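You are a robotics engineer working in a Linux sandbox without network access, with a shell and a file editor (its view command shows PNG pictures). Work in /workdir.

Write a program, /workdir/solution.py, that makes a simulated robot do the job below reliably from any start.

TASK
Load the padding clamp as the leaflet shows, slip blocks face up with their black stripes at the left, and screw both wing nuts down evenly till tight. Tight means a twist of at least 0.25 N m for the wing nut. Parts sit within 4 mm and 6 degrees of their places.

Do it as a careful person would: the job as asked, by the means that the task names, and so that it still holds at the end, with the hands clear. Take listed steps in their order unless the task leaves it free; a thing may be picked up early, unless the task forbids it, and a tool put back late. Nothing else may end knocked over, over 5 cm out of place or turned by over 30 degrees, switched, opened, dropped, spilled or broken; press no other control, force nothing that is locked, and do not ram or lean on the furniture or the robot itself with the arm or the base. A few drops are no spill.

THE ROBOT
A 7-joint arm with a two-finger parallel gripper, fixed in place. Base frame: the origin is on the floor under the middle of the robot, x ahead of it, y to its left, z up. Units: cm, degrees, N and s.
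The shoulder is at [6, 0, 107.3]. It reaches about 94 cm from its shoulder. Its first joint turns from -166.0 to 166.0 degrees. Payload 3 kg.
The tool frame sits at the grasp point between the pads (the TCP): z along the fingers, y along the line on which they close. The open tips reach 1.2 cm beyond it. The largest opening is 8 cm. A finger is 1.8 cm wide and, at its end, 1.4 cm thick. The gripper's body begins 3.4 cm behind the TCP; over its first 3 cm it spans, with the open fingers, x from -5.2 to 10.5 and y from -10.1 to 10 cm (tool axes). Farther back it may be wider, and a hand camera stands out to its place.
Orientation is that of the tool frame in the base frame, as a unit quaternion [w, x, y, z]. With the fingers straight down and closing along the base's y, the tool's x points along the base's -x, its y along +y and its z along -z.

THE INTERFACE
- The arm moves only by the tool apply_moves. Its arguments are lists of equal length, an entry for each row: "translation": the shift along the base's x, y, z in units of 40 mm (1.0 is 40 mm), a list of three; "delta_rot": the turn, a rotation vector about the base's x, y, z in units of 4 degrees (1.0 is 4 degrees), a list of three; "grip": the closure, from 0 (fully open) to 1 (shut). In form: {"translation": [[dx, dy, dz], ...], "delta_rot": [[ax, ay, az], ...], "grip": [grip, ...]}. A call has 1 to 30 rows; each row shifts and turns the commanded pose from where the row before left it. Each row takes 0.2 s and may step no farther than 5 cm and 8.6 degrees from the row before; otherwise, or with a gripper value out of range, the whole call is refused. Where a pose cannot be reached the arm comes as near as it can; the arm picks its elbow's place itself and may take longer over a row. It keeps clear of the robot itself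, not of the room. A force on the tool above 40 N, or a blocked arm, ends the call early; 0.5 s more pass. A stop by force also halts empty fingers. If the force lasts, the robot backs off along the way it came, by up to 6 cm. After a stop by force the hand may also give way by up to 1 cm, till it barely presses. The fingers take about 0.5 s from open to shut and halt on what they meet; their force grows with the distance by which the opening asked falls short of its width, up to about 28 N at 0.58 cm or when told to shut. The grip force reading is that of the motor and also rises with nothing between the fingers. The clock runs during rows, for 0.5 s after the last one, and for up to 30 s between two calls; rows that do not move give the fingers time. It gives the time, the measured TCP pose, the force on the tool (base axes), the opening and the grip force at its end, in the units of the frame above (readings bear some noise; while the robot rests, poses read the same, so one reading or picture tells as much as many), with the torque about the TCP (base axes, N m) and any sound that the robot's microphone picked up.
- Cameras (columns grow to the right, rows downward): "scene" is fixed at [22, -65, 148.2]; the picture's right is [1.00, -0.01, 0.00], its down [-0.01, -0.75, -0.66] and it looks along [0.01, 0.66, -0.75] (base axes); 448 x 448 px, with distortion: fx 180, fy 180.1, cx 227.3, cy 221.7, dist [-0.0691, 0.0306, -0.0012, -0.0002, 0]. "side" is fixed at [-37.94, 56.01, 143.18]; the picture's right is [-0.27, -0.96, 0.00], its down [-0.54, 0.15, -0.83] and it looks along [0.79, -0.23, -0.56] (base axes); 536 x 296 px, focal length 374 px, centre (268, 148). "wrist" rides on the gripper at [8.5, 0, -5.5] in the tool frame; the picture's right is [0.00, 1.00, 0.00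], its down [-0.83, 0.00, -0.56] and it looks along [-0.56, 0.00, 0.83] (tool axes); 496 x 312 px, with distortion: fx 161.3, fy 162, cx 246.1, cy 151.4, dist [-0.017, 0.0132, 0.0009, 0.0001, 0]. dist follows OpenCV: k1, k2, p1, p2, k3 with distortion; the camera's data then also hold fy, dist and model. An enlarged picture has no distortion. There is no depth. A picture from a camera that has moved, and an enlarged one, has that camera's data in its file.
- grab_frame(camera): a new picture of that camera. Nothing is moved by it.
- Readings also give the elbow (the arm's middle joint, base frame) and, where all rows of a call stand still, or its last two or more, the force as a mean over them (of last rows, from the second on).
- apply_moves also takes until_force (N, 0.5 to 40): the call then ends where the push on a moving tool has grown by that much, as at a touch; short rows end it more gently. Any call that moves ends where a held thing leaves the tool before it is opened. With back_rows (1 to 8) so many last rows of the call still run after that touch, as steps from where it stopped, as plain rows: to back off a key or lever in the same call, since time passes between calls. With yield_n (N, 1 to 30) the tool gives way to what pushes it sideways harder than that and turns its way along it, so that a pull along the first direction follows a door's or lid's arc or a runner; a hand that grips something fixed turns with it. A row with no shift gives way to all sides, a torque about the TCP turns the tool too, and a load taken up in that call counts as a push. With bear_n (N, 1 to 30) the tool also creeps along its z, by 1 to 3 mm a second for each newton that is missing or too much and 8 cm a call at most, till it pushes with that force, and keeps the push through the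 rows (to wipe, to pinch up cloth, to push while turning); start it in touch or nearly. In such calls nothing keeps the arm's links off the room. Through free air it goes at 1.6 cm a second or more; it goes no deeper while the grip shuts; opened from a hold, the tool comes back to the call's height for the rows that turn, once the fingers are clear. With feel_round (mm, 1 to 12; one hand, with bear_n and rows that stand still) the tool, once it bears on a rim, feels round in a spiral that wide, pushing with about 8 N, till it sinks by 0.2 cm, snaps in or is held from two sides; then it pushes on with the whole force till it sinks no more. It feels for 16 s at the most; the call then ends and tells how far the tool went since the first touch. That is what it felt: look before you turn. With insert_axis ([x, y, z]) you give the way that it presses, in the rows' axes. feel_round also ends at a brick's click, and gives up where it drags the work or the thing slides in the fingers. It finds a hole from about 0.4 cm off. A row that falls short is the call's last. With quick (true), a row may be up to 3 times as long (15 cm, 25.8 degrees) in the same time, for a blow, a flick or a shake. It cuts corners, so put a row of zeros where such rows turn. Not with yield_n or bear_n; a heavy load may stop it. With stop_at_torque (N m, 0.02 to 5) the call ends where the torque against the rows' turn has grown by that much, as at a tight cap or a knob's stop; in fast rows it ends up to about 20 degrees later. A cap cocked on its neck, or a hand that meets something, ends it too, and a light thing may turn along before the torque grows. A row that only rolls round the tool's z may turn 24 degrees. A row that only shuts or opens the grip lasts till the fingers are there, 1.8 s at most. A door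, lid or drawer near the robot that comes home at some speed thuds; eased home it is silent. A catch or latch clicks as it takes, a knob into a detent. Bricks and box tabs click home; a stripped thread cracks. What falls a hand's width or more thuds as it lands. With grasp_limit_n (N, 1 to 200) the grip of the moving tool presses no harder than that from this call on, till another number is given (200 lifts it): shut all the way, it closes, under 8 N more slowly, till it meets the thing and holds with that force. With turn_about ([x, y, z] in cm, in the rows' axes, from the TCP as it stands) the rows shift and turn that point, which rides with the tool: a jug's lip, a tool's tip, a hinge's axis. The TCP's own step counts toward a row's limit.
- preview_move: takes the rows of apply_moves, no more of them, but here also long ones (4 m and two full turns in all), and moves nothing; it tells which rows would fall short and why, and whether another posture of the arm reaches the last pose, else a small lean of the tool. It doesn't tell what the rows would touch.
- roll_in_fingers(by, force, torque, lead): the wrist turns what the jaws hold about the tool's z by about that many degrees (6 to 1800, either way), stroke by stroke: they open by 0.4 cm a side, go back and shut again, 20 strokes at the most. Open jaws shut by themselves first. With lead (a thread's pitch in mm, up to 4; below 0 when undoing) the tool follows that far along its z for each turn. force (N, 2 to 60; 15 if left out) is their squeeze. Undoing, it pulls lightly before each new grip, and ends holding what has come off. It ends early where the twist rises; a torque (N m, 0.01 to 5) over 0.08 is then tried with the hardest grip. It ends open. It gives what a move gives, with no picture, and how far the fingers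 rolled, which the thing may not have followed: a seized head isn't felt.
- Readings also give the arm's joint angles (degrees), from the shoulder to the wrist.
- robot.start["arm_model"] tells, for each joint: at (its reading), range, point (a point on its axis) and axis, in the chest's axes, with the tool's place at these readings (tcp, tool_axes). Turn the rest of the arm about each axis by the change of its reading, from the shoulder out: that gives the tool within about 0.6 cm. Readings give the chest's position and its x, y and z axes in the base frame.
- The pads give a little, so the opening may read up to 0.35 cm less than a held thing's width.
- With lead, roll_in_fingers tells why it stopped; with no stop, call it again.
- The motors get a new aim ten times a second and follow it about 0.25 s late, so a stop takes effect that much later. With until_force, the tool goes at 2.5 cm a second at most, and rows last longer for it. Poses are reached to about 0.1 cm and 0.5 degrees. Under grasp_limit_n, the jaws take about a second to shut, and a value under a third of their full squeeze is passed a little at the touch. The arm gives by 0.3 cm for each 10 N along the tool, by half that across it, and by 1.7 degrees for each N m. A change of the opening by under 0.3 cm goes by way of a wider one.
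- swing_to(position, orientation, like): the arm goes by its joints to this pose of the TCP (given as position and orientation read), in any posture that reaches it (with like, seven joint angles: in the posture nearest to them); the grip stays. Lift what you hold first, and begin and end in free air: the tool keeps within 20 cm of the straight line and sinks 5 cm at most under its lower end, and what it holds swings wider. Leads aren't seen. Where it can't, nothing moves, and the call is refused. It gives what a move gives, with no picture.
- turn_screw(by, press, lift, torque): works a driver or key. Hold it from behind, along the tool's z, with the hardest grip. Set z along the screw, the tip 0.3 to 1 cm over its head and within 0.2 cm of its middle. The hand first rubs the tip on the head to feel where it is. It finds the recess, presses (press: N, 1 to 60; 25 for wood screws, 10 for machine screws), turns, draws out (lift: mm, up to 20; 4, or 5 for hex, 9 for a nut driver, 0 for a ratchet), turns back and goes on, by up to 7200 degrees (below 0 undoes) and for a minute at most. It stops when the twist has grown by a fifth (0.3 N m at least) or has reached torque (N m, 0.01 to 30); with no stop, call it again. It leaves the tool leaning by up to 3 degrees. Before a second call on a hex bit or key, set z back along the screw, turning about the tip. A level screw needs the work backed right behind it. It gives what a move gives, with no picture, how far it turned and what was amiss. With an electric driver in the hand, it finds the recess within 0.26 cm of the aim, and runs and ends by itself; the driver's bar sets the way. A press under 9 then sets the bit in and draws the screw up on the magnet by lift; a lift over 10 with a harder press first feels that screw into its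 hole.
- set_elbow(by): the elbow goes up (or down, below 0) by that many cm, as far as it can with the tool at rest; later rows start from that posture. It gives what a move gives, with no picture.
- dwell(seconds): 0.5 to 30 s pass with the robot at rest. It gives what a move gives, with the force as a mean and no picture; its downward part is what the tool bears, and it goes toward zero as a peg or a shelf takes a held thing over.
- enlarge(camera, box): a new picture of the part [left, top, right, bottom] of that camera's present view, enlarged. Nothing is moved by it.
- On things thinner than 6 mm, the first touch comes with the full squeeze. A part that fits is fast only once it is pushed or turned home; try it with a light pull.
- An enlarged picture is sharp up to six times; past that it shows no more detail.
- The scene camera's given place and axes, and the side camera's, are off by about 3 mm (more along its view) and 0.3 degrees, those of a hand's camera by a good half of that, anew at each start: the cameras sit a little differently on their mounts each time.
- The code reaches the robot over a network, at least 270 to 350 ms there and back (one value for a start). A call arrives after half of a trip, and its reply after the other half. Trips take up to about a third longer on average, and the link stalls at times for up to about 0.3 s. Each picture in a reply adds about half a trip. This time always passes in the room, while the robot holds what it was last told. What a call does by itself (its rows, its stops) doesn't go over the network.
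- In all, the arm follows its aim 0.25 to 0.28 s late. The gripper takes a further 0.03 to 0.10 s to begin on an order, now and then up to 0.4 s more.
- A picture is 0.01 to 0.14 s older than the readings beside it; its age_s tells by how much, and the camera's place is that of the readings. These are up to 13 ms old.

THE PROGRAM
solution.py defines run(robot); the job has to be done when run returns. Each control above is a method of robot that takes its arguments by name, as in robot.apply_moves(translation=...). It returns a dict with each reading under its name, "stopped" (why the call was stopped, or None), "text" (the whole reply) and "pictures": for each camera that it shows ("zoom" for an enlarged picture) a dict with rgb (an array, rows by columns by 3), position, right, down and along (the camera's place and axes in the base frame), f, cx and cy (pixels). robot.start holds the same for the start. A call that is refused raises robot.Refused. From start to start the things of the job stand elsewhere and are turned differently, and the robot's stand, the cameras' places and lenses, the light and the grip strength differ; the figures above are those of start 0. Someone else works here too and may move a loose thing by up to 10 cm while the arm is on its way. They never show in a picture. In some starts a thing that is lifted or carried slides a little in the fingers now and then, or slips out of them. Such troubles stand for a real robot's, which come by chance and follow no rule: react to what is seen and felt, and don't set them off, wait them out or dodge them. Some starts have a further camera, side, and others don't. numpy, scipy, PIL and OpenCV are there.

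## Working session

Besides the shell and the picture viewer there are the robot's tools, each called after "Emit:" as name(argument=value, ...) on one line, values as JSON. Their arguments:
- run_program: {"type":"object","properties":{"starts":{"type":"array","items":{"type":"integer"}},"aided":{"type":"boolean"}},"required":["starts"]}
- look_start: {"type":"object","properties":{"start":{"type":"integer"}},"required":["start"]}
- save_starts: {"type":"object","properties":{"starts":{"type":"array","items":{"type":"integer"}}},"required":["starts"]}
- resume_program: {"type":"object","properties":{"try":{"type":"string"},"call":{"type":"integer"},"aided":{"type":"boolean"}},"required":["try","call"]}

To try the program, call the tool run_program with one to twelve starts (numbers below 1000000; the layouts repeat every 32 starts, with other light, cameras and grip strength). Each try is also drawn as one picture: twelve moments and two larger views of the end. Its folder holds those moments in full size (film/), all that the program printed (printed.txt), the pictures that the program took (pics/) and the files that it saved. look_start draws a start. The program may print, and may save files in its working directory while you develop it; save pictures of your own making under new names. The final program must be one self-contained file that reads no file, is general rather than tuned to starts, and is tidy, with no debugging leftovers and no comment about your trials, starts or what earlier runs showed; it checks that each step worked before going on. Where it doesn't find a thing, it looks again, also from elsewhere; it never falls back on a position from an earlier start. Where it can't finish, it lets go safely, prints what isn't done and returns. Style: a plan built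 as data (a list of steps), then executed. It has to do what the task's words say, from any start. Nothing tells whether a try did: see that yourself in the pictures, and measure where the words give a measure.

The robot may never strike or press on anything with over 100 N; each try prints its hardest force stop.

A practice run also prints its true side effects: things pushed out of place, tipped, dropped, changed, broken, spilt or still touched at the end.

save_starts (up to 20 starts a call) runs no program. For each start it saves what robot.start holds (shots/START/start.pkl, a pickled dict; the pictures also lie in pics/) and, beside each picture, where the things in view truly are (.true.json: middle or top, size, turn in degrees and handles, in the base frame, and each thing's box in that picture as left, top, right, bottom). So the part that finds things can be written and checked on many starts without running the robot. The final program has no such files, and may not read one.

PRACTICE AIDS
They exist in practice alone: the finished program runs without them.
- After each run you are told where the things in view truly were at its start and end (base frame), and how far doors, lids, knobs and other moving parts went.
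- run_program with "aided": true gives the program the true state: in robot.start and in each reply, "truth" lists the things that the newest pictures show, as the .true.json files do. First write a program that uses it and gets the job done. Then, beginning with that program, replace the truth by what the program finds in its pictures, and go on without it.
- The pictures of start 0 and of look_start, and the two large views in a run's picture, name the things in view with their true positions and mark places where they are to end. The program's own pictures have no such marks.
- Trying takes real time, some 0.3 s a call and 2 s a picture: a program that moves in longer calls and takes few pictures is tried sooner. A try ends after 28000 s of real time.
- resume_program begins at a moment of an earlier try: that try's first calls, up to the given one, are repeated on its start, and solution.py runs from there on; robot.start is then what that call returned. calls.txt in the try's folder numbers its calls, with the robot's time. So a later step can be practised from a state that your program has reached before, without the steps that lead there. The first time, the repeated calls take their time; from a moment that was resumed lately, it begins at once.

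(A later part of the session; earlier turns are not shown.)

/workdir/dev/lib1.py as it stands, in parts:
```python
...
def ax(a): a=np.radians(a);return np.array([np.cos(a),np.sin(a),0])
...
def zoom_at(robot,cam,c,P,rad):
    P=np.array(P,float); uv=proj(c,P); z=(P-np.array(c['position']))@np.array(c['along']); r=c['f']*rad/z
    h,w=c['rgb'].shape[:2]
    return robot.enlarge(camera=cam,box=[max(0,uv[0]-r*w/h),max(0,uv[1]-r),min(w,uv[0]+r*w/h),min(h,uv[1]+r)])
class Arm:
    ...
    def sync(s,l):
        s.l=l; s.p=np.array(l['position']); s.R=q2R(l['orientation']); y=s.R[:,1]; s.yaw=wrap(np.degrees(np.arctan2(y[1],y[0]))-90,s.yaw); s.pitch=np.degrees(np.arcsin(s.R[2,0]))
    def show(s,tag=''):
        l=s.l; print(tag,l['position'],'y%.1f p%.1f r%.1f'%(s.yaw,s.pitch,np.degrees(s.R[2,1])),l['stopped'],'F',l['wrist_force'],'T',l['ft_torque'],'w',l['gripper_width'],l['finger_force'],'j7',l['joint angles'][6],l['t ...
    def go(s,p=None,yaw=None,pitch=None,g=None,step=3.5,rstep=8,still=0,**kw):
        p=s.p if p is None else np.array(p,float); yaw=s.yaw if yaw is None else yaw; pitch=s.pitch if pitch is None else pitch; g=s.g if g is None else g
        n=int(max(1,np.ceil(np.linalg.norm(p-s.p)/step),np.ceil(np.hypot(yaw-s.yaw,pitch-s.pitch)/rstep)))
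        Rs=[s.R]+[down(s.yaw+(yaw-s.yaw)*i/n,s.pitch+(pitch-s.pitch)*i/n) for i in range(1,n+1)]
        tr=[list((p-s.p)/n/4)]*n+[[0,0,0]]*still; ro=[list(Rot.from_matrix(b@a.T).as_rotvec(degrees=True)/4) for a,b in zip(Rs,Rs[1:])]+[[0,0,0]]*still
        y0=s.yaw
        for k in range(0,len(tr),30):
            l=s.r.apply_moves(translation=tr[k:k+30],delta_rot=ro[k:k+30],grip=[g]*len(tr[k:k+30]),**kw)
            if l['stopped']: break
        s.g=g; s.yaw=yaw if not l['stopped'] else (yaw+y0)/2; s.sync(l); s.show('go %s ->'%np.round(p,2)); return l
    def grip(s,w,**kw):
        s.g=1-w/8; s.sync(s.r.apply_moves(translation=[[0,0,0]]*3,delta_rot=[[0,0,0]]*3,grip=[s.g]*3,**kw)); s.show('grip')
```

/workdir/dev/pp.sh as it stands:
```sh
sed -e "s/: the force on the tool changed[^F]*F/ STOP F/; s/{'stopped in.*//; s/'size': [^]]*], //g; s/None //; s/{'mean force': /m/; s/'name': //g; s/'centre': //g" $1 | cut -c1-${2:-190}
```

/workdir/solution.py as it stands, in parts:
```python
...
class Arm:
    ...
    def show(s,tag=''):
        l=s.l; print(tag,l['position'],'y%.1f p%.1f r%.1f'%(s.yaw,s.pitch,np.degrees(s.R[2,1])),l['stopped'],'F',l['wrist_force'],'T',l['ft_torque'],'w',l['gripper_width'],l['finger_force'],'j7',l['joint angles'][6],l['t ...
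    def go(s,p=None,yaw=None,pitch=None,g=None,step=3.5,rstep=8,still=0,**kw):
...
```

Emit:
resume_program(try="runs/008_start0", call=94, aided=true)

```text
start 0: the program ran to its end; ended at 197 s after 44 calls; force stops 0; side effects: none; picture: runs/009_start0/film.png
truly, at the start (base frame, cm): yellow slip block middle [31.4, 52.1, 76.8], turned -50.0 degrees; pink slip block middle [21.8, 50.1, 76.8], turned -47.0 degrees; white slip block middle [63.9, 9.0, 76.8], turned 132.0 degrees; green slip block middle [66.6, 19.8, 76.8], turned -34.0 degrees; plywood pressing board middle [77.2, 23.0, 76.8], turned -52.0 degrees; brown clamp bar middle [37.4, 33.1, 76.7], turned -40.0 degrees; wing nut middle [35.6, 62.6, 77.0], turned 99.0 degrees; wing nut middle [24.3, 70.2, 77.0], turned 168.0 degrees; padding clamp middle [47.5, 37.6, 81.9], turned -45.0 degrees
truly, at the end (base frame, cm): yellow slip block middle [47.4, 37.7, 78.4], turned -45.0 degrees; pink slip block middle [47.6, 37.7, 80.0], turned -45.0 degrees; white slip block middle [47.6, 37.7, 81.6], turned -45.0 degrees; green slip block middle [47.6, 37.6, 83.2], turned -45.0 degrees; plywood pressing board middle [47.5, 37.8, 84.8], turned -45.0 degrees; brown clamp bar middle [37.4, 33.1, 76.7], turned -40.0 degrees; wing nut middle [35.6, 62.6, 77.0], turned 99.0 degrees; wing nut middle [24.3, 70.2, 77.0], turned 168.0 degrees; padding clamp middle [47.5, 37.6, 81.9], turned -45.0 degrees; leaflet middle [59.4, 49.5, 89.3], turned -45.0 degrees; red wrapped booklet pack middle [70.1, 63.9, 91.3], turned 133.0 degrees; red wrapped booklet pack middle [70.4, 63.9, 94.7], turned 135.0 degrees; red wrapped booklet pack middle [70.0, 64.1, 87.9], turned 135.0 degrees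; red wrapped booklet pack middle [70.3, 63.8, 98.1], turned 135.0 degrees; red wrapped booklet pack middle [70.0, 64.0, 84.5], turned 132.0 degrees; red wrapped booklet pack middle [70.3, 64.0, 81.1], turned 132.0 degrees
-0.384, -0.001] 174.3
go [41.08 30.01 94.4 ] -> [40.96, 29.94, 94.43] y140.2 p-0.1 r-0.6 None F [-0.6, -0.7, 0.1] T [0.02, 0.0, -0.05] w 4.34 0.1 j7 -101.9 175.8 
go [41.08 30.01 85.4 ] -> [41.14, 30.18, 85.48] y140.2 p-0.1 r0.4 None F [-0.5, 0.3, 0.4] T [0.0, 0.01, -0.02] w 4.34 0.1 j7 -93.2 177.3 
go [41.08 30.01 77.4 ] -> [41.17, 30.13, 82.17] y139.8 p0.2 r-0.1 stopped in row 7: the force on the tool changed by as much as was asked; the commanded pose now lies on the row's line, as far along as the tool got F [-0.3, -0.3, 2.5] T [0.16, -0.11, 0.01] w 4.34 0.0 j7 -88.1 180.2 {'stopped in row 7': "the force on the tool changed by as much as was asked; the commanded pose now lies on the row's line, as far along as the tool got"}
grip [41.17, 30.09, 82.18] y139.8 p0.2 r-0.1 None F [0.1, -0.3, 0.7] T [0.02, 0.01, 0.0] w 0.02 21.8 j7 -88.2 181.9 {'mean force': [-0.02, -0.17, 0.29]}
go [41.08 30.01 92.4 ] -> [41.04, 29.88, 92.38] y139.8 p0.2 r-0.1 None F [-0.8, 0.6, -0.6] T [0.04, 0.02, -0.01] w 0.02 21.8 j7 -99.6 183.3 
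{'name': 'brown clamp bar', 'centre': [37.4, 33.1, 76.7], 'size': [23.2, 2.8, 1.4], 'yaw': -40.0, 'tilt': 0, 'foot_top_z': [76.0, 77.4]}
go [50.89 34.21 92.4 ] -> [51.02, 34.28, 92.39] y135.0 p-0.2 r0.3 None F [0.3, -0.5, -0.8] T [-0.02, 0.01, -0.01] w 0.02 21.7 j7 -91.6 185.5 
go [50.89 34.21 89.7 ] -> [50.77, 34.2, 89.76] y135.0 p0.3 r-0.2 None F [-0.3, -0.6, 0.2] T [-0.03, -0.04, 0.0] w 0.02 21.9 j7 -89.8 186.9 {'mean force': [0.45, -0.25, -0.41]}
go [50.89 34.21 89.7 ] -> [50.89, 34.19, 89.78] y134.9 p-0.1 r0.0 None F [0.2, -0.7, 0.0] T [0.01, 0.02, 0.01] w 0.02 22.1 j7 -90.3 188.4 {'mean force': [0.09, 0.0, -0.06]}
{'name': 'brown clamp bar', 'centre': [37.4, 33.1, 76.7], 'size': [23.2, 2.8, 1.4], 'yaw': -40.0, 'tilt': 0, 'foot_top_z': [76.0, 77.4]}
go [50.89 34.21 86.6 ] -> [50.91, 34.24, 86.79] y135.3 p0.0 r0.0 None F [-2.1, -0.5, 7.5] T [-0.01, 0.06, 0.07] w 0.02 22.2 j7 -89.0 192.0 
{'name': 'brown clamp bar', 'centre': [37.4, 33.1, 76.7], 'size': [23.2, 2.8, 1.4], 'yaw': -40.0, 'tilt': 0, 'foot_top_z': [76.0, 77.4]}
grip [50.91, 34.26, 86.81] y135.3 p0.0 r0.0 None F [0.0, 0.2, -0.6] T [-0.01, 0.02, -0.02] w 4.0 0.1 j7 -89.0 195.0 {'mean force': [0.06, -0.1, 0.4]}
go [50.89 34.21 92.4 ] -> [50.91, 34.08, 92.07] y135.2 p-0.1 r0.1 None F [-0.9, 0.4, -0.5] T [0.01, -0.01, 0.0] w 4.0 0.1 j7 -91.8 196.2 
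{'name': 'brown clamp bar', 'centre': [37.4, 33.1, 76.7], 'size': [23.2, 2.8, 1.4], 'yaw': -40.0, 'tilt': 0, 'foot_top_z': [76.0, 77.4]}
```

```bash
cd /workdir; head -26 runs/009_start0/printed.txt | cut -c1-80
cat dev/lib1.py > solution.py; cat >> solution.py <<'E'
def run(robot):
    a=Arm(robot); sc=robot.grab_frame(camera='side')['pictures']['side']
    def truth(): return {t['name']:t for t in robot.grab_frame(camera='wrist')['truth']}
    T=truth(); cy=-45; C=np.array([47.5,37.6,76]); u=ax(cy);v=ax(cy+90)
    name='brown clamp bar';t=T[name];P=np.array(t['centre']);P[2]=76; y=140; off=-9; y2=135;tilt=20
    G=P-off*ax(y)+1.5*Z
    a.go(G+17*Z,y,tilt,g=.45); a.go(G+8*Z,y,tilt); T=truth(); a.go(G,y,tilt,until_force=8,step=.6); a.grip(0)
    a.go(G+1.5*Z); print(truth()[name]); P=C-14*v-4*u; G=P-off*ax(y2)+1.5*Z
    a.go(G+1.5*Z,y2,tilt); print(truth()[name]); a.go(G-.2*Z,y2,tilt,until_force=5,step=.4); a.grip(4.5); a.go(G+12*Z); t=truth()[name]; print(t)
    P=np.array(t['centre']);P[2]=76;G=P+1.3*Z;tilt=0;off=0
    a.go(G+12*Z,y2,0);a.go(G+2*Z,y2,0);a.go(G,y2,0,until_force=8,step=.6); a.grip(0); a.go(G+15*Z)
    H=C+1.3*Z; top=12.3
    a.go(H+15*Z,y2,tilt)
    for k in range(8):
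        a.go(H+top*Z,y2,tilt,still=2)
        if np.linalg.norm((a.p-H)[:2])<.05 and abs(a.yaw-y2)<.2: break
    print(truth()[name]); 
    a.go(H+9.2*Z,y2,tilt,until_force=8,step=.3); print(truth()[name]); zoom_at(robot,'side',sc,C+9*Z,11)
    a.grip(4); a.go(H+15*Z); T=truth();print(T[name])
E
```

```text
0 [0.01 0.03 0.  ] [0.0, 0.923, -0.384, -0.001] 147.8
0 [0.01 0.03 0.  ] [0.0, 0.923, -0.384, -0.001] 148.8
0.002 [0.01 0.03 0.  ] [0.0, 0.923, -0.384, -0.001] 149.8
0.002 [0.01 0.03 0.  ] [0.0, 0.923, -0.384, -0.001] 150.9
0.002 [0.   0.03 0.  ] [0.0, 0.923, -0.384, -0.001] 151.9
0.002 [0.   0.03 0.  ] [0.0, 0.923, -0.384, -0.001] 153.0
0.02 [-0.02  0.03  0.  ] [0.0, 0.923, -0.384, -0.001] 154.1
0.02 [-0.04  0.03  0.  ] [0.0, 0.923, -0.384, -0.001] 155.1
0.02 [-0.06  0.03  0.  ] [0.0, 0.923, -0.384, -0.001] 156.1
0.02 [-0.08  0.03  0.  ] [0.0, 0.923, -0.384, -0.001] 157.2
0.02 [-0.1   0.03  0.  ] [0.0, 0.923, -0.384, -0.001] 158.2
-0.05 [-0.05  0.03  0.  ] [0.0, 0.923, -0.384, -0.001] 159.2
-0.05 [0.   0.03 0.  ] [0.0, 0.923, -0.384, -0.001] 160.2
-0.05 [-0.05  0.06 -0.01] [0.0, 0.923, -0.384, -0.001] 161.2
-0.05 [ 0.01  0.06 -0.01] [0.0, 0.923, -0.384, -0.001] 162.3
-0.05 [-0.05  0.06 -0.02] [0.0, 0.923, -0.384, -0.001] 163.3
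0.1 [-0.02  0.04 -0.01] [0.0, 0.923, -0.384, -0.001] 164.4
0.1 [-0.03  0.05 -0.02] [0.0, 0.923, -0.384, -0.001] 165.5
0.1 [-0.02  0.05 -0.03] [0.0, 0.923, -0.384, -0.001] 166.5
0.1 [0.01 0.09 0.  ] [0.0, 0.923, -0.384, -0.001] 167.5
0 [0.02 0.09 0.  ] [0.0, 0.923, -0.384, -0.001] 169.4
-0.3 [0.03 0.1  0.  ] [0.0, 0.923, -0.384, -0.001] 170.4
-0.3 [-0.04  0.1   0.  ] [0.0, 0.923, -0.384, -0.001] 171.4
-0.3 [ 0.02  0.08 -0.03] [0.0, 0.923, -0.384, -0.001] 172.5
0 [ 0.03  0.09 -0.03] [0.0, 0.923, -0.384, -0.001] 174.3
go [41.08 30.01 94.4 ] -> [40.96, 29.94, 94.43] y140.2 p-0.1 r-0.6 None F [-0.6,
```

Emit:
resume_program(try="runs/008_start0", call=94, aided=true)

```text
start 0: the program ran to its end; ended at 189 s after 32 calls; force stops 0; side effects: none; picture: runs/010_start0/film.png
truly, at the start (base frame, cm): yellow slip block middle [31.4, 52.1, 76.8], turned -50.0 degrees; pink slip block middle [21.8, 50.1, 76.8], turned -47.0 degrees; white slip block middle [63.9, 9.0, 76.8], turned 132.0 degrees; green slip block middle [66.6, 19.8, 76.8], turned -34.0 degrees; plywood pressing board middle [77.2, 23.0, 76.8], turned -52.0 degrees; brown clamp bar middle [37.4, 33.1, 76.7], turned -40.0 degrees; wing nut middle [35.6, 62.6, 77.0], turned 99.0 degrees; wing nut middle [24.3, 70.2, 77.0], turned 168.0 degrees; padding clamp middle [47.5, 37.6, 81.9], turned -45.0 degrees
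truly, at the end (base frame, cm): yellow slip block middle [47.4, 37.7, 78.4], turned -45.0 degrees; pink slip block middle [47.6, 37.6, 80.0], turned -45.0 degrees; white slip block middle [47.6, 37.6, 81.6], turned -45.0 degrees; green slip block middle [47.6, 37.6, 83.2], turned -46.0 degrees; plywood pressing board middle [47.4, 37.7, 84.8], turned -45.0 degrees; brown clamp bar middle [47.5, 37.6, 86.3], turned -45.0 degrees; wing nut middle [35.6, 62.6, 77.0], turned 99.0 degrees; wing nut middle [24.3, 70.2, 77.0], turned 168.0 degrees; padding clamp middle [47.5, 37.6, 81.9], turned -45.0 degrees; leaflet middle [59.4, 49.5, 89.3], turned -45.0 degrees; red wrapped booklet pack middle [70.1, 63.9, 91.3], turned 133.0 degrees; red wrapped booklet pack middle [70.4, 63.9, 94.7], turned 135.0 degrees; red wrapped booklet pack middle [70.0, 64.1, 87.9], turned 135.0 degrees; red wrapped booklet pack middle [70.3, 63.8, 98.1], turned 135.0 degrees; red wrapped booklet pack middle [70.0, 64.0, 84.5], turned 132.0 degrees; red wrapped booklet pack middle [70.3, 64.0, 81.1], turned 132.0 degrees
9.3] -> [34.55, 30.74, 79.15] y135.2 p0.3 r0.2 None F [0.0, 0.0, 0.0] T [-0.07, -0.01, 0.02] w 4.47 0.1 j7 -73.9 167.9 
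go [34.6 30.7 77.3] -> [34.7, 30.7, 77.35] y134.7 p0.1 r-0.1 None F [0.4, 0.5, 0.8] T [-0.01, -0.03, -0.01] w 4.47 0.0 j7 -71.8 169.6 
grip [34.7, 30.69, 77.35] y134.7 p0.1 r-0.1 None F [0.1, 0.0, 0.2] T [-0.01, 0.02, -0.02] w 2.79 27.9 j7 -71.8 171.2 {'mean force': [-0.11, 0.03, 0.05]}
go [34.6 30.7 92.3] -> [34.59, 30.53, 92.31] y134.7 p0.0 r0.0 None F [0.3, -1.0, 0.1] T [-0.01, -0.04, 0.01] w 2.79 28.3 j7 -92.1 173.0 
go [47.5 37.6 92.3] -> [47.52, 37.74, 92.32] y135.3 p-0.2 r-0.2 None F [0.3, 0.7, 0.8] T [0.04, -0.03, 0.04] w 2.79 27.9 j7 -87.5 174.9 
go [47.5 37.6 89.6] -> [47.41, 37.63, 89.64] y134.8 p0.1 r0.2 None F [0.8, -1.1, -1.2] T [-0.01, -0.01, 0.01] w 2.79 28.2 j7 -85.2 176.3 {'mean force': [-0.15, -0.1, -1.37]}
go [47.5 37.6 89.6] -> [47.56, 37.57, 89.54] y134.8 p0.1 r0.2 None F [0.1, 0.2, -1.1] T [0.02, 0.0, -0.02] w 2.79 28.4 j7 -85.3 177.7 {'mean force': [0.28, 0.02, -0.84]}
go [47.5 37.6 89.6] -> [47.55, 37.63, 89.62] y135.3 p-0.2 r-0.2 None F [0.6, 0.2, -0.2] T [0.0, 0.0, -0.02] w 2.79 28.1 j7 -86.2 179.2 {'mean force': [0.22, -0.01, -0.88]}
go [47.5 37.6 89.6] -> [47.46, 37.61, 89.61] y134.8 p-0.2 r-0.2 None F [0.4, 0.3, -0.6] T [0.0, 0.01, -0.04] w 2.79 28.3 j7 -85.6 180.6 {'mean force': [0.18, -0.06, -0.58]}
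{'name': 'brown clamp bar', 'centre': [47.4, 37.7, 89.0], 'size': [23.2, 2.8, 1.4], 'yaw': -45.0, 'tilt': 0, 'foot_top_z': [88.2, 89.7]}
go [47.5 37.6 86.5] -> [47.51, 37.57, 86.9] y134.8 p0.1 r0.2 stopped in row 11: the force on the tool changed by as much as was asked; the commanded pose now lies on the row's line, as far along as the tool got F [0.2, -1.0, 2.0] T [0.05, 0.0, 0.0] w 2.79 27.7 j7 -84.8 184.5 {'stopped in row 11': "the force on the tool changed by as much as was asked; the commanded pose now lies on the row's line, as far along as the tool got"}
{'name': 'brown clamp bar', 'centre': [47.5, 37.6, 86.3], 'size': [23.2, 2.8, 1.4], 'yaw': -45.0, 'tilt': 0, 'foot_top_z': [85.6, 87.0]}
grip [47.5, 37.57, 86.9] y134.8 p0.1 r0.2 None F [0.8, -0.6, 0.0] T [-0.02, 0.01, 0.03] w 3.93 0.0 j7 -84.8 187.0 {'mean force': [-0.15, 0.09, 0.04]}
go [47.5 37.6 92.3] -> [47.36, 37.64, 92.29] y134.8 p0.5 r-0.1 None F [0.9, 0.3, 0.0] T [-0.02, 0.01, -0.03] w 3.93 0.0 j7 -86.7 188.2 
{'name': 'brown clamp bar', 'centre': [47.5, 37.6, 86.3], 'size': [23.2, 2.8, 1.4], 'yaw': -45.0, 'tilt': 0, 'foot_top_z': [85.6, 87.0]}
```

```bash
cd /workdir; sh dev/pp.sh runs/010_start0/printed.txt 150 | head -13; tail -2 runs/010_start0/calls.txt
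```

```text
go [30.51 38.89 94.5 ] -> [30.53, 38.94, 94.46] y140.4 p20.3 r-0.3 F [-0.8, -0.2, 0.3] T [0.0, -0.02, -0.04] w 4.34 0.1 j7 -58.3 148.6 
go [30.51 38.89 85.5 ] -> [30.51, 38.87, 85.5] y139.6 p19.8 r0.2 F [-0.6, 0.4, -0.5] T [0.03, 0.02, 0.01] w 4.34 0.0 j7 -44.8 150.0 
go [30.51 38.89 77.5 ] -> [30.44, 38.89, 77.61] y140.2 p19.8 r0.2 F [0.0, 0.9, 0.5] T [0.0, 0.01, 0.02] w 4.34 0.1 j7 -33.2 154.5 
grip [30.44, 38.86, 77.57] y140.1 p19.7 r0.2 F [0.0, 0.1, -1.1] T [0.03, 0.04, -0.02] w 2.78 28.1 j7 -33.0 156.2 m[0.01, -0.12, 0.21]}
go [30.51 38.89 79.  ] -> [30.58, 38.85, 78.95] y140.1 p19.7 r0.2 F [0.1, -0.1, -0.3] T [0.04, 0.07, -0.01] w 2.78 27.8 j7 -35.2 157.2 
{'brown clamp bar', [37.4, 33.1, 78.2], 'yaw': -40.0, 'tilt': 0, 'foot_top_z': [77.5, 78.9]}
go [28.41 36.89 79.  ] -> [28.5, 36.82, 78.98] y135.4 p20.2 r-0.5 F [-0.1, -0.1, -0.4] T [-0.01, 0.03, 0.02] w 2.78 28.5 j7 -29.1 158.7 
{'brown clamp bar', [34.8, 30.5, 78.2], 'yaw': -45.0, 'tilt': 1, 'foot_top_z': [77.4, 79.0]}
go [28.41 36.89 77.3 ] -> [28.3, 37.0, 77.53] y134.9 p20.1 r0.3 stopped in row 5 STOP F [-0.6, -0.2, -0.8] T [-0.02, 0.01, -0.05] w 2.78 27.9 j7 -27.7
grip [28.31, 36.99, 77.53] y134.8 p20.1 r0.3 F [-0.2, -0.9, 0.3] T [0.02, -0.01, 0.01] w 4.47 0.0 j7 -27.7 162.9 m[-0.25, -0.01, -0.04]}
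go [28.41 36.89 89.5 ] -> [28.3, 37.02, 89.49] y134.8 p19.7 r0.0 F [0.7, 0.4, -0.8] T [0.01, 0.0, -0.03] w 4.47 0.0 j7 -47.8 164.5 
{'brown clamp bar', [34.6, 30.7, 76.7], 'yaw': -45.0, 'tilt': 0, 'foot_top_z': [76.0, 77.4]}
go [34.6 30.7 89.3] -> [34.61, 30.57, 89.37] y134.9 p0.1 r-0.1 F [-0.2, -0.5, 0.5] T [-0.03, 0.01, 0.0] w 4.47 0.1 j7 -89.3 166.4 
125 188.2 s apply_moves
126 188.5 s grab_frame
```

```bash
cd /workdir; cat dev/lib1.py > solution.py; cat >> solution.py <<'E'
def run(robot):
    a=Arm(robot); rng=np.random.default_rng(0)
    cmd=a.p.copy(); Rc=a.R.copy(); e0=np.zeros(3); r0=np.zeros(3)
    for d,ang,n,kw in [(.12,0,1,{}),(.3,0,1,{}),(.6,0,1,{}),(1.2,0,1,{}),(1.2,0,6,{}),(1.2,0,6,dict(until_force=6)),(3,0,1,{}),(3,0,15,{}),(0,.15,1,{}),(0,.3,1,{}),(0,.6,1,{}),(.2,.1,1,{}),(.2,.3,1,{}),(0,2,1,{})]:
        E=[];Q=[];A=[]
        for k in range(8):
            t=rng.normal(size=3);t*=d/np.linalg.norm(t);w=rng.normal(size=3);w*=ang/np.linalg.norm(w)
            if cmd[2]<93: t[2]=abs(t[2])
            l=robot.apply_moves(translation=[list(t/4/n)]*n+[[0,0,0]],delta_rot=[list(w/4/n)]*n+[[0,0,0]],grip=[.5]*(n+1),**kw); cmd+=t; Rc=Rot.from_rotvec(w,degrees=True).as_matrix()@Rc; a.sync(l)
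            e=a.p-cmd; r=Rot.from_matrix(a.R@Rc.T).as_rotvec(degrees=True); E.append(np.linalg.norm(e-e0));Q.append(np.linalg.norm(r-r0));e0=e;r0=r;A.append(np.linalg.norm(e))
        print(d,ang,n,kw,'de',np.round(E,2),'dr',np.round(Q,1),'e',np.round(np.mean(A),2))
E
```

```text
(no output)
```

Emit:
resume_program(try="runs/010_start0", call=125, aided=true)

```text
start 0: the program ran to its end; ended at 365 s after 112 calls; force stops 0; side effects: padding leaflet is still touched; picture: runs/011_start0/film.png
truly, at the start (base frame, cm): yellow slip block middle [31.4, 52.1, 76.8], turned -50.0 degrees; pink slip block middle [21.8, 50.1, 76.8], turned -47.0 degrees; white slip block middle [63.9, 9.0, 76.8], turned 132.0 degrees; green slip block middle [66.6, 19.8, 76.8], turned -34.0 degrees; plywood pressing board middle [77.2, 23.0, 76.8], turned -52.0 degrees; brown clamp bar middle [37.4, 33.1, 76.7], turned -40.0 degrees; wing nut middle [35.6, 62.6, 77.0], turned 99.0 degrees; wing nut middle [24.3, 70.2, 77.0], turned 168.0 degrees; padding clamp middle [47.5, 37.6, 81.9], turned -45.0 degrees
truly, at the end (base frame, cm): yellow slip block middle [47.4, 37.7, 78.4], turned -45.0 degrees; pink slip block middle [47.6, 37.6, 80.0], turned -45.0 degrees; white slip block middle [47.6, 37.6, 81.6], turned -45.0 degrees; green slip block middle [47.6, 37.6, 83.2], turned -46.0 degrees; plywood pressing board middle [47.4, 37.7, 84.8], turned -45.0 degrees; brown clamp bar middle [47.5, 37.6, 86.3], turned -45.0 degrees; wing nut middle [35.6, 62.6, 77.0], turned 99.0 degrees; wing nut middle [24.3, 70.2, 77.0], turned 168.0 degrees; leaflet middle [60.7, 50.8, 90.2], turned -45.0 degrees; padding clamp middle [47.5, 37.6, 81.9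], turned -45.0 degrees; red wrapped booklet pack middle [70.4, 64.0, 94.7], turned 135.0 degrees; red wrapped booklet pack middle [70.1, 63.9, 91.3], turned 133.0 degrees; red wrapped booklet pack middle [70.4, 63.8, 98.1], turned 135.0 degrees; red wrapped booklet pack middle [70.0, 64.2, 87.9], turned 135.0 degrees; red wrapped booklet pack middle [70.1, 64.0, 84.5], turned 132.0 degrees; red wrapped booklet pack middle [70.3, 64.0, 81.1], turned 132.0 degrees
0.12 0 1 {} de [0.12 0.09 0.06 0.05 0.05 0.05 0.02 0.08] dr [0. 0. 0. 0. 0. 0. 0. 0.] e 0.12
0.3 0 1 {} de [0.08 0.09 0.07 0.06 0.1  0.07 0.06 0.06] dr [0. 0. 0. 0. 0. 0. 0. 0.] e 0.13
0.6 0 1 {} de [0.04 0.03 0.06 0.06 0.02 0.06 0.05 0.06] dr [0. 0. 0. 0. 0. 0. 0. 0.] e 0.16
1.2 0 1 {} de [0.08 0.1  0.06 0.03 0.07 0.07 0.06 0.06] dr [0. 0. 0. 0. 0. 0. 0. 0.] e 0.18
1.2 0 6 {} de [0.12 0.07 0.11 0.11 0.05 0.05 0.09 0.09] dr [0. 0. 0. 0. 0. 0. 0. 0.] e 0.14
1.2 0 6 {'until_force': 6} de [0.05 0.07 0.16 0.12 0.05 0.12 0.09 0.07] dr [0. 0. 0. 0. 0. 0. 0. 0.] e 0.15
3 0 1 {} de [0.1  0.07 0.09 0.09 0.12 0.07 0.04 0.13] dr [0.  0.3 0.2 0.1 0.1 0.2 0.2 0.2] e 0.18
3 0 15 {} de [0.07 0.09 0.06 0.07 0.16 0.05 0.14 0.29] dr [0.  0.  0.  0.  0.1 0.  0.  1.1] e 0.17
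0 0.15 1 {} de [0.   0.   0.   0.01 0.   0.   0.   0.01] dr [0.2 0.2 0.2 0.2 0.2 0.2 0.2 0.2] e 0.32
0 0.3 1 {} de [0.   0.04 0.   0.   0.09 0.   0.06 0.  ] dr [0.3 0.1 0.3 0.3 0.1 0.3 0.3 0.3] e 0.25
0 0.6 1 {} de [0.05 0.08 0.1  0.08 0.05 0.04 0.08 0.06] dr [0.4 0.5 0.5 0.4 0.2 0.4 0.3 0.3] e 0.24
0.2 0.1 1 {} de [0.08 0.11 0.14 0.15 0.15 0.11 0.15 0.1 ] dr [0.5 0.4 0.2 0.6 0.4 0.4 0.6 0.3] e 0.28
0.2 0.3 1 {} de [0.09 0.08 0.1  0.09 0.08 0.13 0.09 0.11] dr [0.2 0.4 0.2 0.6 0.2 0.3 0.4 0.5] e 0.24
0 2 1 {} de [0.04 0.07 0.12 0.19 0.15 0.11 0.07 0.14] dr [0.1 0.3 0.5 0.8 0.9 0.3 0.1 1. ] e 0.24
```

```bash
cd /workdir; python3 - <<'E'
s=open('dev/lib1.py').read()
s=s.replace("        y0=s.yaw\n","        y0=s.yaw\n        if pure: ro=[[0,0,0]]*len(ro)\n").replace("still=0,**kw):","still=0,**kw):\n        pure=yaw is None and pitch is None")
s=s.replace("print(tag,l['position']","print(tag[-8:] if 0 else tag.split()[0],l['position']").replace("l['stopped'],'F'","(l['stopped'] or '')[:60],'F'").replace("for k,v in l.items() if k not in","for k,v in l.items() if not k.startswith('stopped') and k not in")
open('dev/lib1.py','w').write(s)
E
cat dev/lib1.py > solution.py; cat >> solution.py <<'E'
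def run(robot):
    a=Arm(robot); sc=robot.grab_frame(camera='side')['pictures']['side']
    def nuts():
        r=robot.enlarge(camera='wrist',box=[166,130,326,250]); print('     ',[(t['name'][:5],t['centre'],t['yaw'],t['tilt']) for t in r['truth'] if t['name'] in('wing nut','brown clamp bar')])
    cy=-45; C=np.array([47.5,37.6,76]); u=ax(cy);v=ax(cy+90)
    for P,y,h,side,op in (([35.6,62.6,76],189,1.5,-1,5.6),([24.3,70.2,76],168,1.3,1,5.6)):
        G=np.array(P)+h*Z
        a.go(C+22*Z-6*v); a.go(G+20*Z,y,0,g=1-op/8); a.go(G+3*Z); a.go(G,until_force=6,step=.5); nuts(); a.grip(0); nuts()
        a.go(G+20*Z); H=C+side*9.8*u+h*Z; a.go(H+20*Z,225,0); a.go(H+12.5*Z); a.go(H+12.2*Z); nuts()
        a.go(H+11*Z,until_force=4,step=.15); nuts(); zoom_at(robot,'side',sc,H+12*Z,5)
        a.go(yaw=135,pitch=0,rstep=10,bear_n=4,stop_at_torque=.15); nuts()
        a.go(yaw=45,pitch=0,rstep=10,bear_n=4,stop_at_torque=.15); nuts()
        a.go(yaw=-45,pitch=0,rstep=10,bear_n=4,stop_at_torque=.15); nuts()
        a.go(a.p+.3*Z,until_force=3,step=.1); nuts()
        for k in range(7):
            a.grip(op); a.go(yaw=a.yaw+180,pitch=0,rstep=8); a.grip(0)
            l=a.go(yaw=a.yaw-180,pitch=0,rstep=8,bear_n=3,stop_at_torque=.15); nuts()
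            if l['stopped']: break
        a.grip(op); a.go(a.p+6*Z); nuts(); zoom_at(robot,'side',sc,H+12*Z,5)
E
sed -i 's/rstep=10/rstep=8/' solution.py
```

```text
(no output)
```

Emit:
resume_program(try="runs/010_start0", call=125, aided=true)

```text
start 0: the program ran to its end; ended at 484 s after 125 calls; force stops 5, the hardest at 40 N; side effects: none; picture: runs/012_start0/film.png
truly, at the start (base frame, cm): yellow slip block middle [31.4, 52.1, 76.8], turned -50.0 degrees; pink slip block middle [21.8, 50.1, 76.8], turned -47.0 degrees; white slip block middle [63.9, 9.0, 76.8], turned 132.0 degrees; green slip block middle [66.6, 19.8, 76.8], turned -34.0 degrees; plywood pressing board middle [77.2, 23.0, 76.8], turned -52.0 degrees; brown clamp bar middle [37.4, 33.1, 76.7], turned -40.0 degrees; wing nut middle [35.6, 62.6, 77.0], turned 99.0 degrees; wing nut middle [24.3, 70.2, 77.0], turned 168.0 degrees; padding clamp middle [47.5, 37.6, 81.9], turned -45.0 degrees
truly, at the end (base frame, cm): yellow slip block middle [47.4, 37.7, 78.4], turned -45.0 degrees; pink slip block middle [47.6, 37.6, 80.0], turned -45.0 degrees; white slip block middle [47.6, 37.6, 81.6], turned -45.0 degrees; green slip block middle [47.6, 37.6, 83.2], turned -46.0 degrees; plywood pressing board middle [47.4, 37.7, 84.8], turned -45.0 degrees; brown clamp bar middle [47.6, 37.6, 86.3], turned -46.0 degrees; wing nut middle [35.6, 62.6, 77.0], turned 99.0 degrees; wing nut middle [23.9, 69.7, 77.0], turned 160.0 degrees; padding clamp middle [47.5, 37.6, 81.9], turned -45.0 degrees; leaflet middle [58.2, 49.8, 89.3], turned -53.0 degrees; red wrapped booklet pack middle [70.3, 63.9, 91.3], turned 133.0 degrees; red wrapped booklet pack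 middle [70.5, 64.0, 94.7], turned 135.0 degrees; red wrapped booklet pack middle [70.5, 63.8, 98.1], turned 135.0 degrees; paste brush middle [87.7, 32.5, 76.8], turned 143.0 degrees; red wrapped booklet pack middle [70.1, 64.2, 87.9], turned 134.0 degrees; red wrapped booklet pack middle [70.2, 64.0, 84.5], turned 132.0 degrees
ops so far': '5, the hardest at 40 N'}
go [54.46, 30.62, 88.42] y-44.7 p0.0 r0.0  F [0.7, 0.4, 3.0] T [0.05, -0.02, -0.02] w 0.73 28.4 j7 76.4 452.0 {'stops so far': '5, the hardest at 40 N'}
      [('brown', [47.5, 37.6, 86.3], -45.0, 0), ('wing ', [35.6, 62.6, 77.0], 99.0, 0), ('wing ', [23.9, 69.7, 77.0], 160.0, 0)]
grip [54.45, 30.72, 88.29] y-44.8 p-0.2 r-0.2  F [-0.2, -0.8, -0.2] T [-0.01, -0.02, 0.02] w 5.6 0.1 j7 76.9 454.1 {'mean force': [0.01, -0.09, 0.23], 'stops so far': '5, the hardest at 40 N'}
go [54.48, 30.66, 88.32] y135.6 p0.1 r0.1  F [-0.5, 0.9, -1.0] T [-0.01, -0.01, 0.01] w 5.6 0.2 j7 -92.0 459.5 {'stops so far': '5, the hardest at 40 N'}
grip [54.44, 30.66, 88.32] y135.4 p0.3 r0.0  F [-0.3, 0.7, -0.2] T [-0.03, -0.01, -0.02] w 0.73 28.1 j7 -91.8 461.4 {'mean force': [-0.91, -0.75, 0.62], 'stops so far': '5, the hardest at 40 N'}
go [54.46, 30.57, 88.21] y-44.7 p0.1 r-0.0  F [-1.2, -2.3, 1.4] T [0.03, -0.01, -0.02] w 0.73 28.3 j7 76.4 468.8 {'stops so far': '5, the hardest at 40 N'}
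      [('brown', [47.5, 37.8, 86.3], -45.0, 0), ('wing ', [35.6, 62.6, 77.0], 99.0, 0), ('wing ', [23.9, 69.7, 77.0], 160.0, 0)]
grip [54.42, 30.7, 88.16] y-44.8 p-0.3 r-0.4  F [0.1, -0.9, -0.1] T [-0.01, -0.03, 0.0] w 5.6 0.2 j7 77.1 470.9 {'mean force': [-0.16, -0.38, 0.24], 'stops so far': '5, the hardest at 40 N'}
go [54.37, 30.74, 88.13] y135.8 p0.3 r0.1  F [0.5, -0.3, 0.3] T [-0.02, 0.02, -0.05] w 5.6 0.1 j7 -91.6 476.3 {'stops so far': '5, the hardest at 40 N'}
grip [54.38, 30.74, 88.14] y135.5 p0.2 r0.2  F [0.3, -0.8, -0.8] T [0.03, 0.02, 0.01] w 2.76 27.5 j7 -91.4 478.3 {'mean force': [0.3, 0.08, 0.02], 'stops so far': '5, the hardest at 40 N'}
go [54.37, 30.64, 88.08] y133.5 p0.2 r0.3 stopped in row 2: the torque grew by the amount asked; the c F [-1.0, -0.8, -0.4] T [-0.01, 0.04, 0.2] w 2.76 27.8 j7 -89.6 479.5 {'stops so far': '5, the hardest at 40 N'}
      [('brown', [47.6, 37.6, 86.3], -46.0, 0), ('wing ', [35.6, 62.6, 77.0], 99.0, 0), ('wing ', [23.9, 69.7, 77.0], 160.0, 0)]
grip [54.37, 30.67, 88.09] y133.2 p0.3 r0.2  F [-1.0, -0.1, 0.1] T [-0.02, -0.04, -0.03] w 5.56 0.0 j7 -89.3 481.7 {'mean force': [-0.14, -0.36, 0.08], 'stops so far': '5, the hardest at 40 N'}
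go [54.33, 30.68, 94.02] y133.2 p0.3 r0.2  F [0.5, 0.7, 0.0] T [0.03, -0.01, 0.01] w 5.56 0.1 j7 -92.8 482.9 {'stops so far': '5, the hardest at 40 N'}
      [('brown', [47.6, 37.6, 86.3], -46.0, 0), ('wing ', [35.6, 62.6, 77.0], 99.0, 0), ('wing ', [23.9, 69.7, 77.0], 160.0, 0)]
```

```bash
cd /workdir; sed -e "s/'wing ', //g; s/'brown', //; s/{'mean force': /m/" runs/012_start0/printed.txt | cut -c1-230 | head -60
```

```text
go [43.39, 33.29, 97.97] y134.8 p0.4 r-0.2  F [0.7, 0.5, -0.5] T [0.01, 0.02, -0.01] w 7.95 0.1 j7 -93.1 190.1 
go [35.61, 62.6, 97.47] y189.4 p-0.1 r-0.0  F [0.2, 0.7, 1.2] T [0.06, 0.01, 0.03] w 5.56 0.1 j7 -113.4 192.8 
go [35.31, 63.28, 84.09] y188.8 p5.1 r-1.6 stopped in row 5: the force on the tool passed its limit at  F [0.8, 0.1, 0.5] T [-0.02, -0.05, 0.05] w 5.56 0.0 j7 -105.0 194.7 {'stops so far': '1, the hardest at 40 N'}
go [35.17, 63.3, 84.02] y188.8 p4.7 r-1.7 stopped in row 3: the force on the tool changed by as much a F [-1.3, -0.1, 2.4] T [0.12, -0.33, -0.03] w 5.56 0.0 j7 -105.1 196.2 {'stops so far': '1, the hardest at 40 N'}
      [([47.5, 37.6, 86.3], -45.0, 0), ([35.6, 62.6, 77.0], 99.0, 0), ([24.3, 70.2, 77.0], 168.0, 0)]
grip [35.11, 63.24, 83.99] y188.9 p4.5 r-1.8  F [-1.9, -0.4, 1.8] T [0.13, -0.23, -0.03] w 0.0 20.5 j7 -105.5 198.6 m[-1.33, -0.71, 1.79], 'stops so far': '1, the hardest at 40 N'}
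      [([47.5, 37.6, 86.3], -45.0, 0), ([35.6, 62.6, 77.0], 99.0, 0), ([24.3, 70.2, 77.0], 168.0, 0)]
go [35.7, 62.56, 97.46] y188.9 p3.9 r-1.9  F [0.0, 0.3, 0.0] T [0.0, -0.01, 0.02] w 0.0 20.3 j7 -110.7 200.9 {'stops so far': '1, the hardest at 40 N'}
go [40.53, 44.54, 97.48] y225.2 p0.1 r-0.1  F [-0.1, -0.4, -0.4] T [-0.05, 0.0, -0.03] w 0.0 20.6 j7 -165.7 203.0 {'stops so far': '1, the hardest at 40 N'}
go [40.58, 44.56, 90.1] y225.0 p0.0 r0.0  F [0.3, -0.8, 0.2] T [0.02, -0.02, -0.04] w 0.0 20.4 j7 -159.5 204.4 {'stops so far': '1, the hardest at 40 N'}
go [40.56, 44.55, 89.71] y224.9 p0.0 r0.0  F [-0.2, 0.2, -0.2] T [0.01, -0.04, 0.01] w 0.0 20.5 j7 -159.1 205.5 {'stops so far': '1, the hardest at 40 N'}
      [([47.5, 37.6, 86.3], -45.0, 0), ([35.6, 62.6, 77.0], 99.0, 0), ([24.3, 70.2, 77.0], 168.0, 0)]
go [40.58, 44.52, 89.09] y224.9 p0.0 r0.0 stopped in row 7: the force on the tool changed by as much a F [0.1, 0.3, 0.6] T [0.02, 0.01, -0.02] w 0.0 20.1 j7 -158.7 208.1 {'stops so far': '1, the hardest at 40 N'}
      [([47.5, 37.6, 86.3], -45.0, 0), ([35.6, 62.6, 77.0], 99.0, 0), ([24.3, 70.2, 77.0], 168.0, 0)]
go [40.5, 44.52, 89.08] y135.1 p0.1 r0.3  F [-0.8, -1.4, 3.8] T [0.01, 0.03, -0.02] w 0.0 20.4 j7 -74.6 212.4 {'stops so far': '1, the hardest at 40 N'}
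      [([47.5, 37.6, 86.3], -45.0, 0), ([35.6, 62.6, 77.0], 99.0, 0), ([24.3, 70.2, 77.0], 168.0, 0)]
go [40.52, 44.49, 89.08] y44.8 p-0.0 r0.0  F [-0.8, -1.0, 4.0] T [-0.01, 0.03, 0.02] w 0.0 21.0 j7 10.9 216.2 {'stops so far': '1, the hardest at 40 N'}
      [([47.5, 37.6, 86.3], -45.0, 0), ([35.6, 62.6, 77.0], 99.0, 0), ([24.3, 70.2, 77.0], 168.0, 0)]
go [40.5, 44.49, 89.08] y-44.9 p0.0 r0.0  F [0.2, -0.9, 4.1] T [-0.02, 0.04, -0.01] w 0.0 20.8 j7 96.5 219.9 {'stops so far': '1, the hardest at 40 N'}
      [([47.5, 37.6, 86.3], -45.0, 0), ([35.6, 62.6, 77.0], 99.0, 0), ([24.3, 70.2, 77.0], 168.0, 0)]
go [40.55, 44.56, 89.27] y-44.8 p0.0 r0.0  F [-0.1, 0.3, 0.1] T [0.01, 0.05, 0.05] w 0.0 20.9 j7 96.4 221.8 {'stops so far': '1, the hardest at 40 N'}
      [([47.5, 37.6, 86.3], -45.0, 0), ([35.6, 62.6, 77.0], 99.0, 0), ([24.3, 70.2, 77.0], 168.0, 0)]
grip [40.55, 44.55, 89.25] y-44.8 p0.0 r0.0  F [-0.7, -0.3, -0.2] T [0.03, -0.05, -0.02] w 5.58 0.1 j7 96.4 224.1 m[-0.09, 0.05, 0.03], 'stops so far': '1, the hardest at 40 N'}
go [40.57, 44.55, 89.25] y135.5 p0.0 r0.1  F [0.1, 0.5, 0.2] T [0.0, 0.01, -0.03] w 5.58 0.0 j7 -74.1 229.5 {'stops so far': '1, the hardest at 40 N'}
grip [40.56, 44.56, 89.26] y135.2 p0.0 r0.1  F [-0.5, 0.4, -0.1] T [0.01, 0.01, 0.0] w 0.02 21.0 j7 -73.9 231.2 m[-0.12, 0.17, -0.12], 'stops so far': '1, the hardest at 40 N'}
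go [40.55, 44.55, 89.09] y-45.0 p-0.1 r-0.1  F [0.2, 0.0, 2.5] T [0.02, 0.01, -0.01] w 0.02 20.1 j7 97.3 236.7 {'stops so far': '1, the hardest at 40 N'}
      [([47.5, 37.6, 86.3], -45.0, 0), ([35.6, 62.6, 77.0], 99.0, 0), ([24.3, 70.2, 77.0], 168.0, 0)]
grip [40.51, 44.53, 89.01] y-44.7 p-0.1 r0.0  F [0.6, -0.1, 1.1] T [0.01, 0.02, -0.03] w 5.56 0.0 j7 96.9 239.0 m[0.02, -0.17, 0.66], 'stops so far': '1, the hardest at 40 N'}
go [40.52, 44.52, 89.01] y135.6 p0.1 r-0.3  F [-0.7, 0.6, 0.0] T [-0.01, 0.02, 0.01] w 5.56 0.0 j7 -72.8 244.4 {'stops so far': '1, the hardest at 40 N'}
grip [40.47, 44.5, 89.08] y135.3 p0.2 r-0.3 stopped in row 2: the force on the tool passed its limit at  F [-0.3, -1.1, 0.9] T [0.02, -0.02, -0.02] w 0.01 0.5 j7 -72.7 245.8 m[-0.57, -0.36, 1.57], 'stops so far': '2, the hardest a
go [40.46, 44.49, 89.08] y-45.0 p0.0 r0.1  F [1.1, -0.5, 3.8] T [0.0, 0.01, -0.01] w 0.02 0.0 j7 98.1 251.3 {'stops so far': '2, the hardest at 40 N'}
      [([47.5, 37.6, 86.3], -45.0, 0), ([35.6, 62.6, 77.0], 99.0, 0), ([24.3, 70.2, 77.0], 168.0, 0)]
grip [40.45, 44.49, 89.01] y-44.7 p0.0 r0.0  F [0.2, 0.4, -0.5] T [0.02, 0.0, 0.01] w 5.65 0.0 j7 97.7 253.6 m[-0.15, -0.25, 0.4], 'stops so far': '2, the hardest at 40 N'}
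go [40.51, 44.54, 89.03] y135.7 p0.1 r0.1  F [0.8, -0.1, 0.4] T [0.0, 0.02, -0.02] w 5.65 0.0 j7 -72.5 259.0 {'stops so far': '2, the hardest at 40 N'}
grip [40.48, 44.53, 89.07] y135.4 p0.0 r0.1  F [-0.8, 0.3, 1.0] T [-0.01, 0.03, -0.01] w 0.0 22.4 j7 -72.3 260.8 m[-0.37, -0.13, 1.37], 'stops so far': '2, the hardest at 40 N'}
go [40.46, 44.51, 89.08] y-45.0 p-0.1 r0.1  F [-1.1, -1.3, 3.7] T [-0.02, 0.01, 0.0] w 0.0 21.6 j7 98.5 266.2 {'stops so far': '2, the hardest at 40 N'}
      [([47.4, 37.6, 86.3], -45.0, 0), ([35.6, 62.6, 77.0], 99.0, 0), ([24.3, 70.2, 77.0], 168.0, 0)]
grip [40.52, 44.54, 88.97] y-44.5 p-0.1 r0.0  F [0.7, -0.5, 0.4] T [0.01, -0.01, 0.0] w 5.6 0.1 j7 97.9 268.5 m[0.04, -0.17, 0.58], 'stops so far': '2, the hardest at 40 N'}
go [40.52, 44.54, 89.0] y135.3 p0.2 r-0.2  F [-0.7, 0.5, 0.2] T [0.0, 0.0, -0.01] w 5.6 0.1 j7 -71.4 274.0 {'stops so far': '2, the hardest at 40 N'}
grip [40.5, 44.55, 89.11] y135.2 p0.2 r-0.2 stopped in row 1: the force on the tool passed its limit at  F [-0.4, -0.2, -0.1] T [0.02, -0.01, -0.02] w 0.0 21.8 j7 -71.3 275.4 m[-0.55, -0.3, 1.77], 'stops so far': '3, the hardest a
go [40.5, 44.54, 89.08] y-45.3 p0.0 r0.0  F [-1.9, -1.0, 3.7] T [0.04, 0.0, -0.02] w 0.0 21.9 j7 98.9 280.8 {'stops so far': '3, the hardest at 40 N'}
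      [([47.4, 37.5, 86.3], -45.0, 0), ([35.6, 62.6, 77.0], 99.0, 0), ([24.3, 70.2, 77.0], 168.0, 0)]
grip [40.51, 44.59, 88.97] y-45.0 p0.0 r0.0  F [-0.4, 0.0, -0.4] T [-0.01, -0.07, 0.01] w 5.58 0.1 j7 98.8 283.1 m[-0.32, -0.18, 0.5], 'stops so far': '3, the hardest at 40 N'}
go [40.46, 44.62, 88.92] y135.3 p-0.1 r0.3  F [0.4, -0.4, 0.3] T [0.02, 0.03, 0.0] w 5.58 0.1 j7 -71.1 288.6 {'stops so far': '3, the hardest at 40 N'}
grip [40.52, 44.64, 89.07] y135.1 p-0.1 r0.1  F [-0.4, -0.2, 4.3] T [-0.03, -0.04, -0.01] w 0.0 20.7 j7 -71.0 290.4 m[-0.29, -0.47, 2.67], 'stops so far': '3, the hardest at 40 N'}
go [40.52, 44.59, 89.07] y-45.0 p0.0 r0.1  F [-0.3, -0.6, 3.0] T [-0.01, 0.0, -0.04] w 0.0 21.1 j7 98.9 295.9 {'stops so far': '3, the hardest at 40 N'}
      [([47.5, 37.6, 86.3], -45.0, 0), ([35.6, 62.6, 77.0], 99.0, 0), ([24.3, 70.2, 77.0], 168.0, 0)]
grip [40.47, 44.62, 88.94] y-44.8 p0.0 r0.0  F [1.1, 0.6, 0.5] T [0.01, 0.02, -0.04] w 5.56 0.0 j7 98.8 298.2 m[0.01, -0.19, 0.07], 'stops so far': '3, the hardest at 40 N'}
go [40.5, 44.68, 88.98] y135.3 p0.1 r-0.0  F [0.2, 1.0, 0.6] T [-0.04, -0.01, -0.04] w 5.56 0.1 j7 -70.5 303.6 {'stops so far': '3, the hardest at 40 N'}
grip [40.5, 44.66, 89.07] y135.0 p0.1 r-0.0  F [0.1, -0.3, 1.7] T [0.02, 0.04, -0.02] w 0.01 21.6 j7 -70.3 305.5 m[-0.08, 0.12, 1.83], 'stops so far': '3, the hardest at 40 N'}
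go [40.51, 44.56, 89.06] y-45.3 p0.0 r0.0  F [0.8, 0.2, 3.1] T [-0.04, -0.01, 0.05] w 0.01 22.1 j7 99.4 311.0 {'stops so far': '3, the hardest at 40 N'}
      [([47.5, 37.6, 86.3], -45.0, 0), ([35.6, 62.6, 77.0], 99.0, 0), ([24.3, 70.2, 77.0], 168.0, 0)]
grip [40.5, 44.57, 88.91] y-44.9 p0.0 r0.0  F [0.1, 0.3, 0.2] T [0.02, -0.01, -0.03] w 5.62 0.2 j7 99.1 313.2 m[-0.03, -0.01, 0.3], 'stops so far': '3, the hardest at 40 N'}
go [40.58, 44.57, 88.89] y135.4 p0.0 r0.0  F [-0.3, -0.9, 1.0] T [0.02, 0.03, 0.02] w 5.62 0.2 j7 -70.5 318.7 {'stops so far': '3, the hardest at 40 N'}
grip [40.57, 44.58, 88.91] y135.3 p0.0 r0.0  F [-1.0, -0.3, 0.4] T [0.01, -0.03, -0.04] w 0.74 27.9 j7 -70.5 320.6 m[-0.01, 0.06, -0.01], 'stops so far': '3, the hardest at 40 N'}
go [40.52, 44.63, 88.68] y-44.8 p0.0 r-0.3  F [2.3, -1.0, 0.8] T [0.0, -0.02, 0.04] w 0.74 27.8 j7 99.0 328.0 {'stops so far': '3, the hardest at 40 N'}
      [([47.5, 37.6, 86.3], -45.0, 0), ([35.6, 62.6, 77.0], 99.0, 0), ([24.3, 70.2, 77.0], 168.0, 0)]
grip [40.52, 44.63, 88.68] y-44.9 p-0.0 r-0.1  F [-0.1, 0.8, -0.4] T [0.03, -0.02, 0.0] w 5.59 0.0 j7 99.1 330.3 m[-0.06, -0.07, 0.22], 'stops so far': '3, the hardest at 40 N'}
go [40.48, 44.55, 94.64] y-44.9 p-0.0 r-0.1  F [-1.4, 0.5, -1.2] T [0.01, 0.01, -0.01] w 5.59 0.2 j7 98.3 331.5 {'stops so far': '3, the hardest at 40 N'}
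      [([47.5, 37.6, 86.3], -45.0, 0), ([35.6, 62.6, 77.0], 99.0, 0), ([24.3, 70.2, 77.0], 168.0, 0)]
```

```bash
cd /workdir; sed -i 's/\[35.6,62.6,76\],189/[35.6,62.6,76],9/; s/\[24.3,70.2,76\],168/[24.3,70.2,76],-12/; s/a.go(C+22\*Z-6\*v); a.go(G+20/a.go(C+22*Z-6*v); a.go(C+22*Z-6*v-28*u,y,0); a.go(G+20/; s/a.grip(0); nuts()$/a.grip(0); nuts(); assert a.l["gripper_width"]>1/; s/a.go(G+20\*Z); H=/a.go(G+20*Z); a.go(C+22*Z-6*v-28*u); H=/' solution.py; sed -i "s/^        l=s.l; print(/        l=s.l; print(file=open('log.txt','a'),*(/; s/} or '')$/} or ''))/; s/print('     ',\[/print(file=open('log.txt','a'),*[/" solution.py; python3 -m py_compile solution.py
```

```text
(no output)
```

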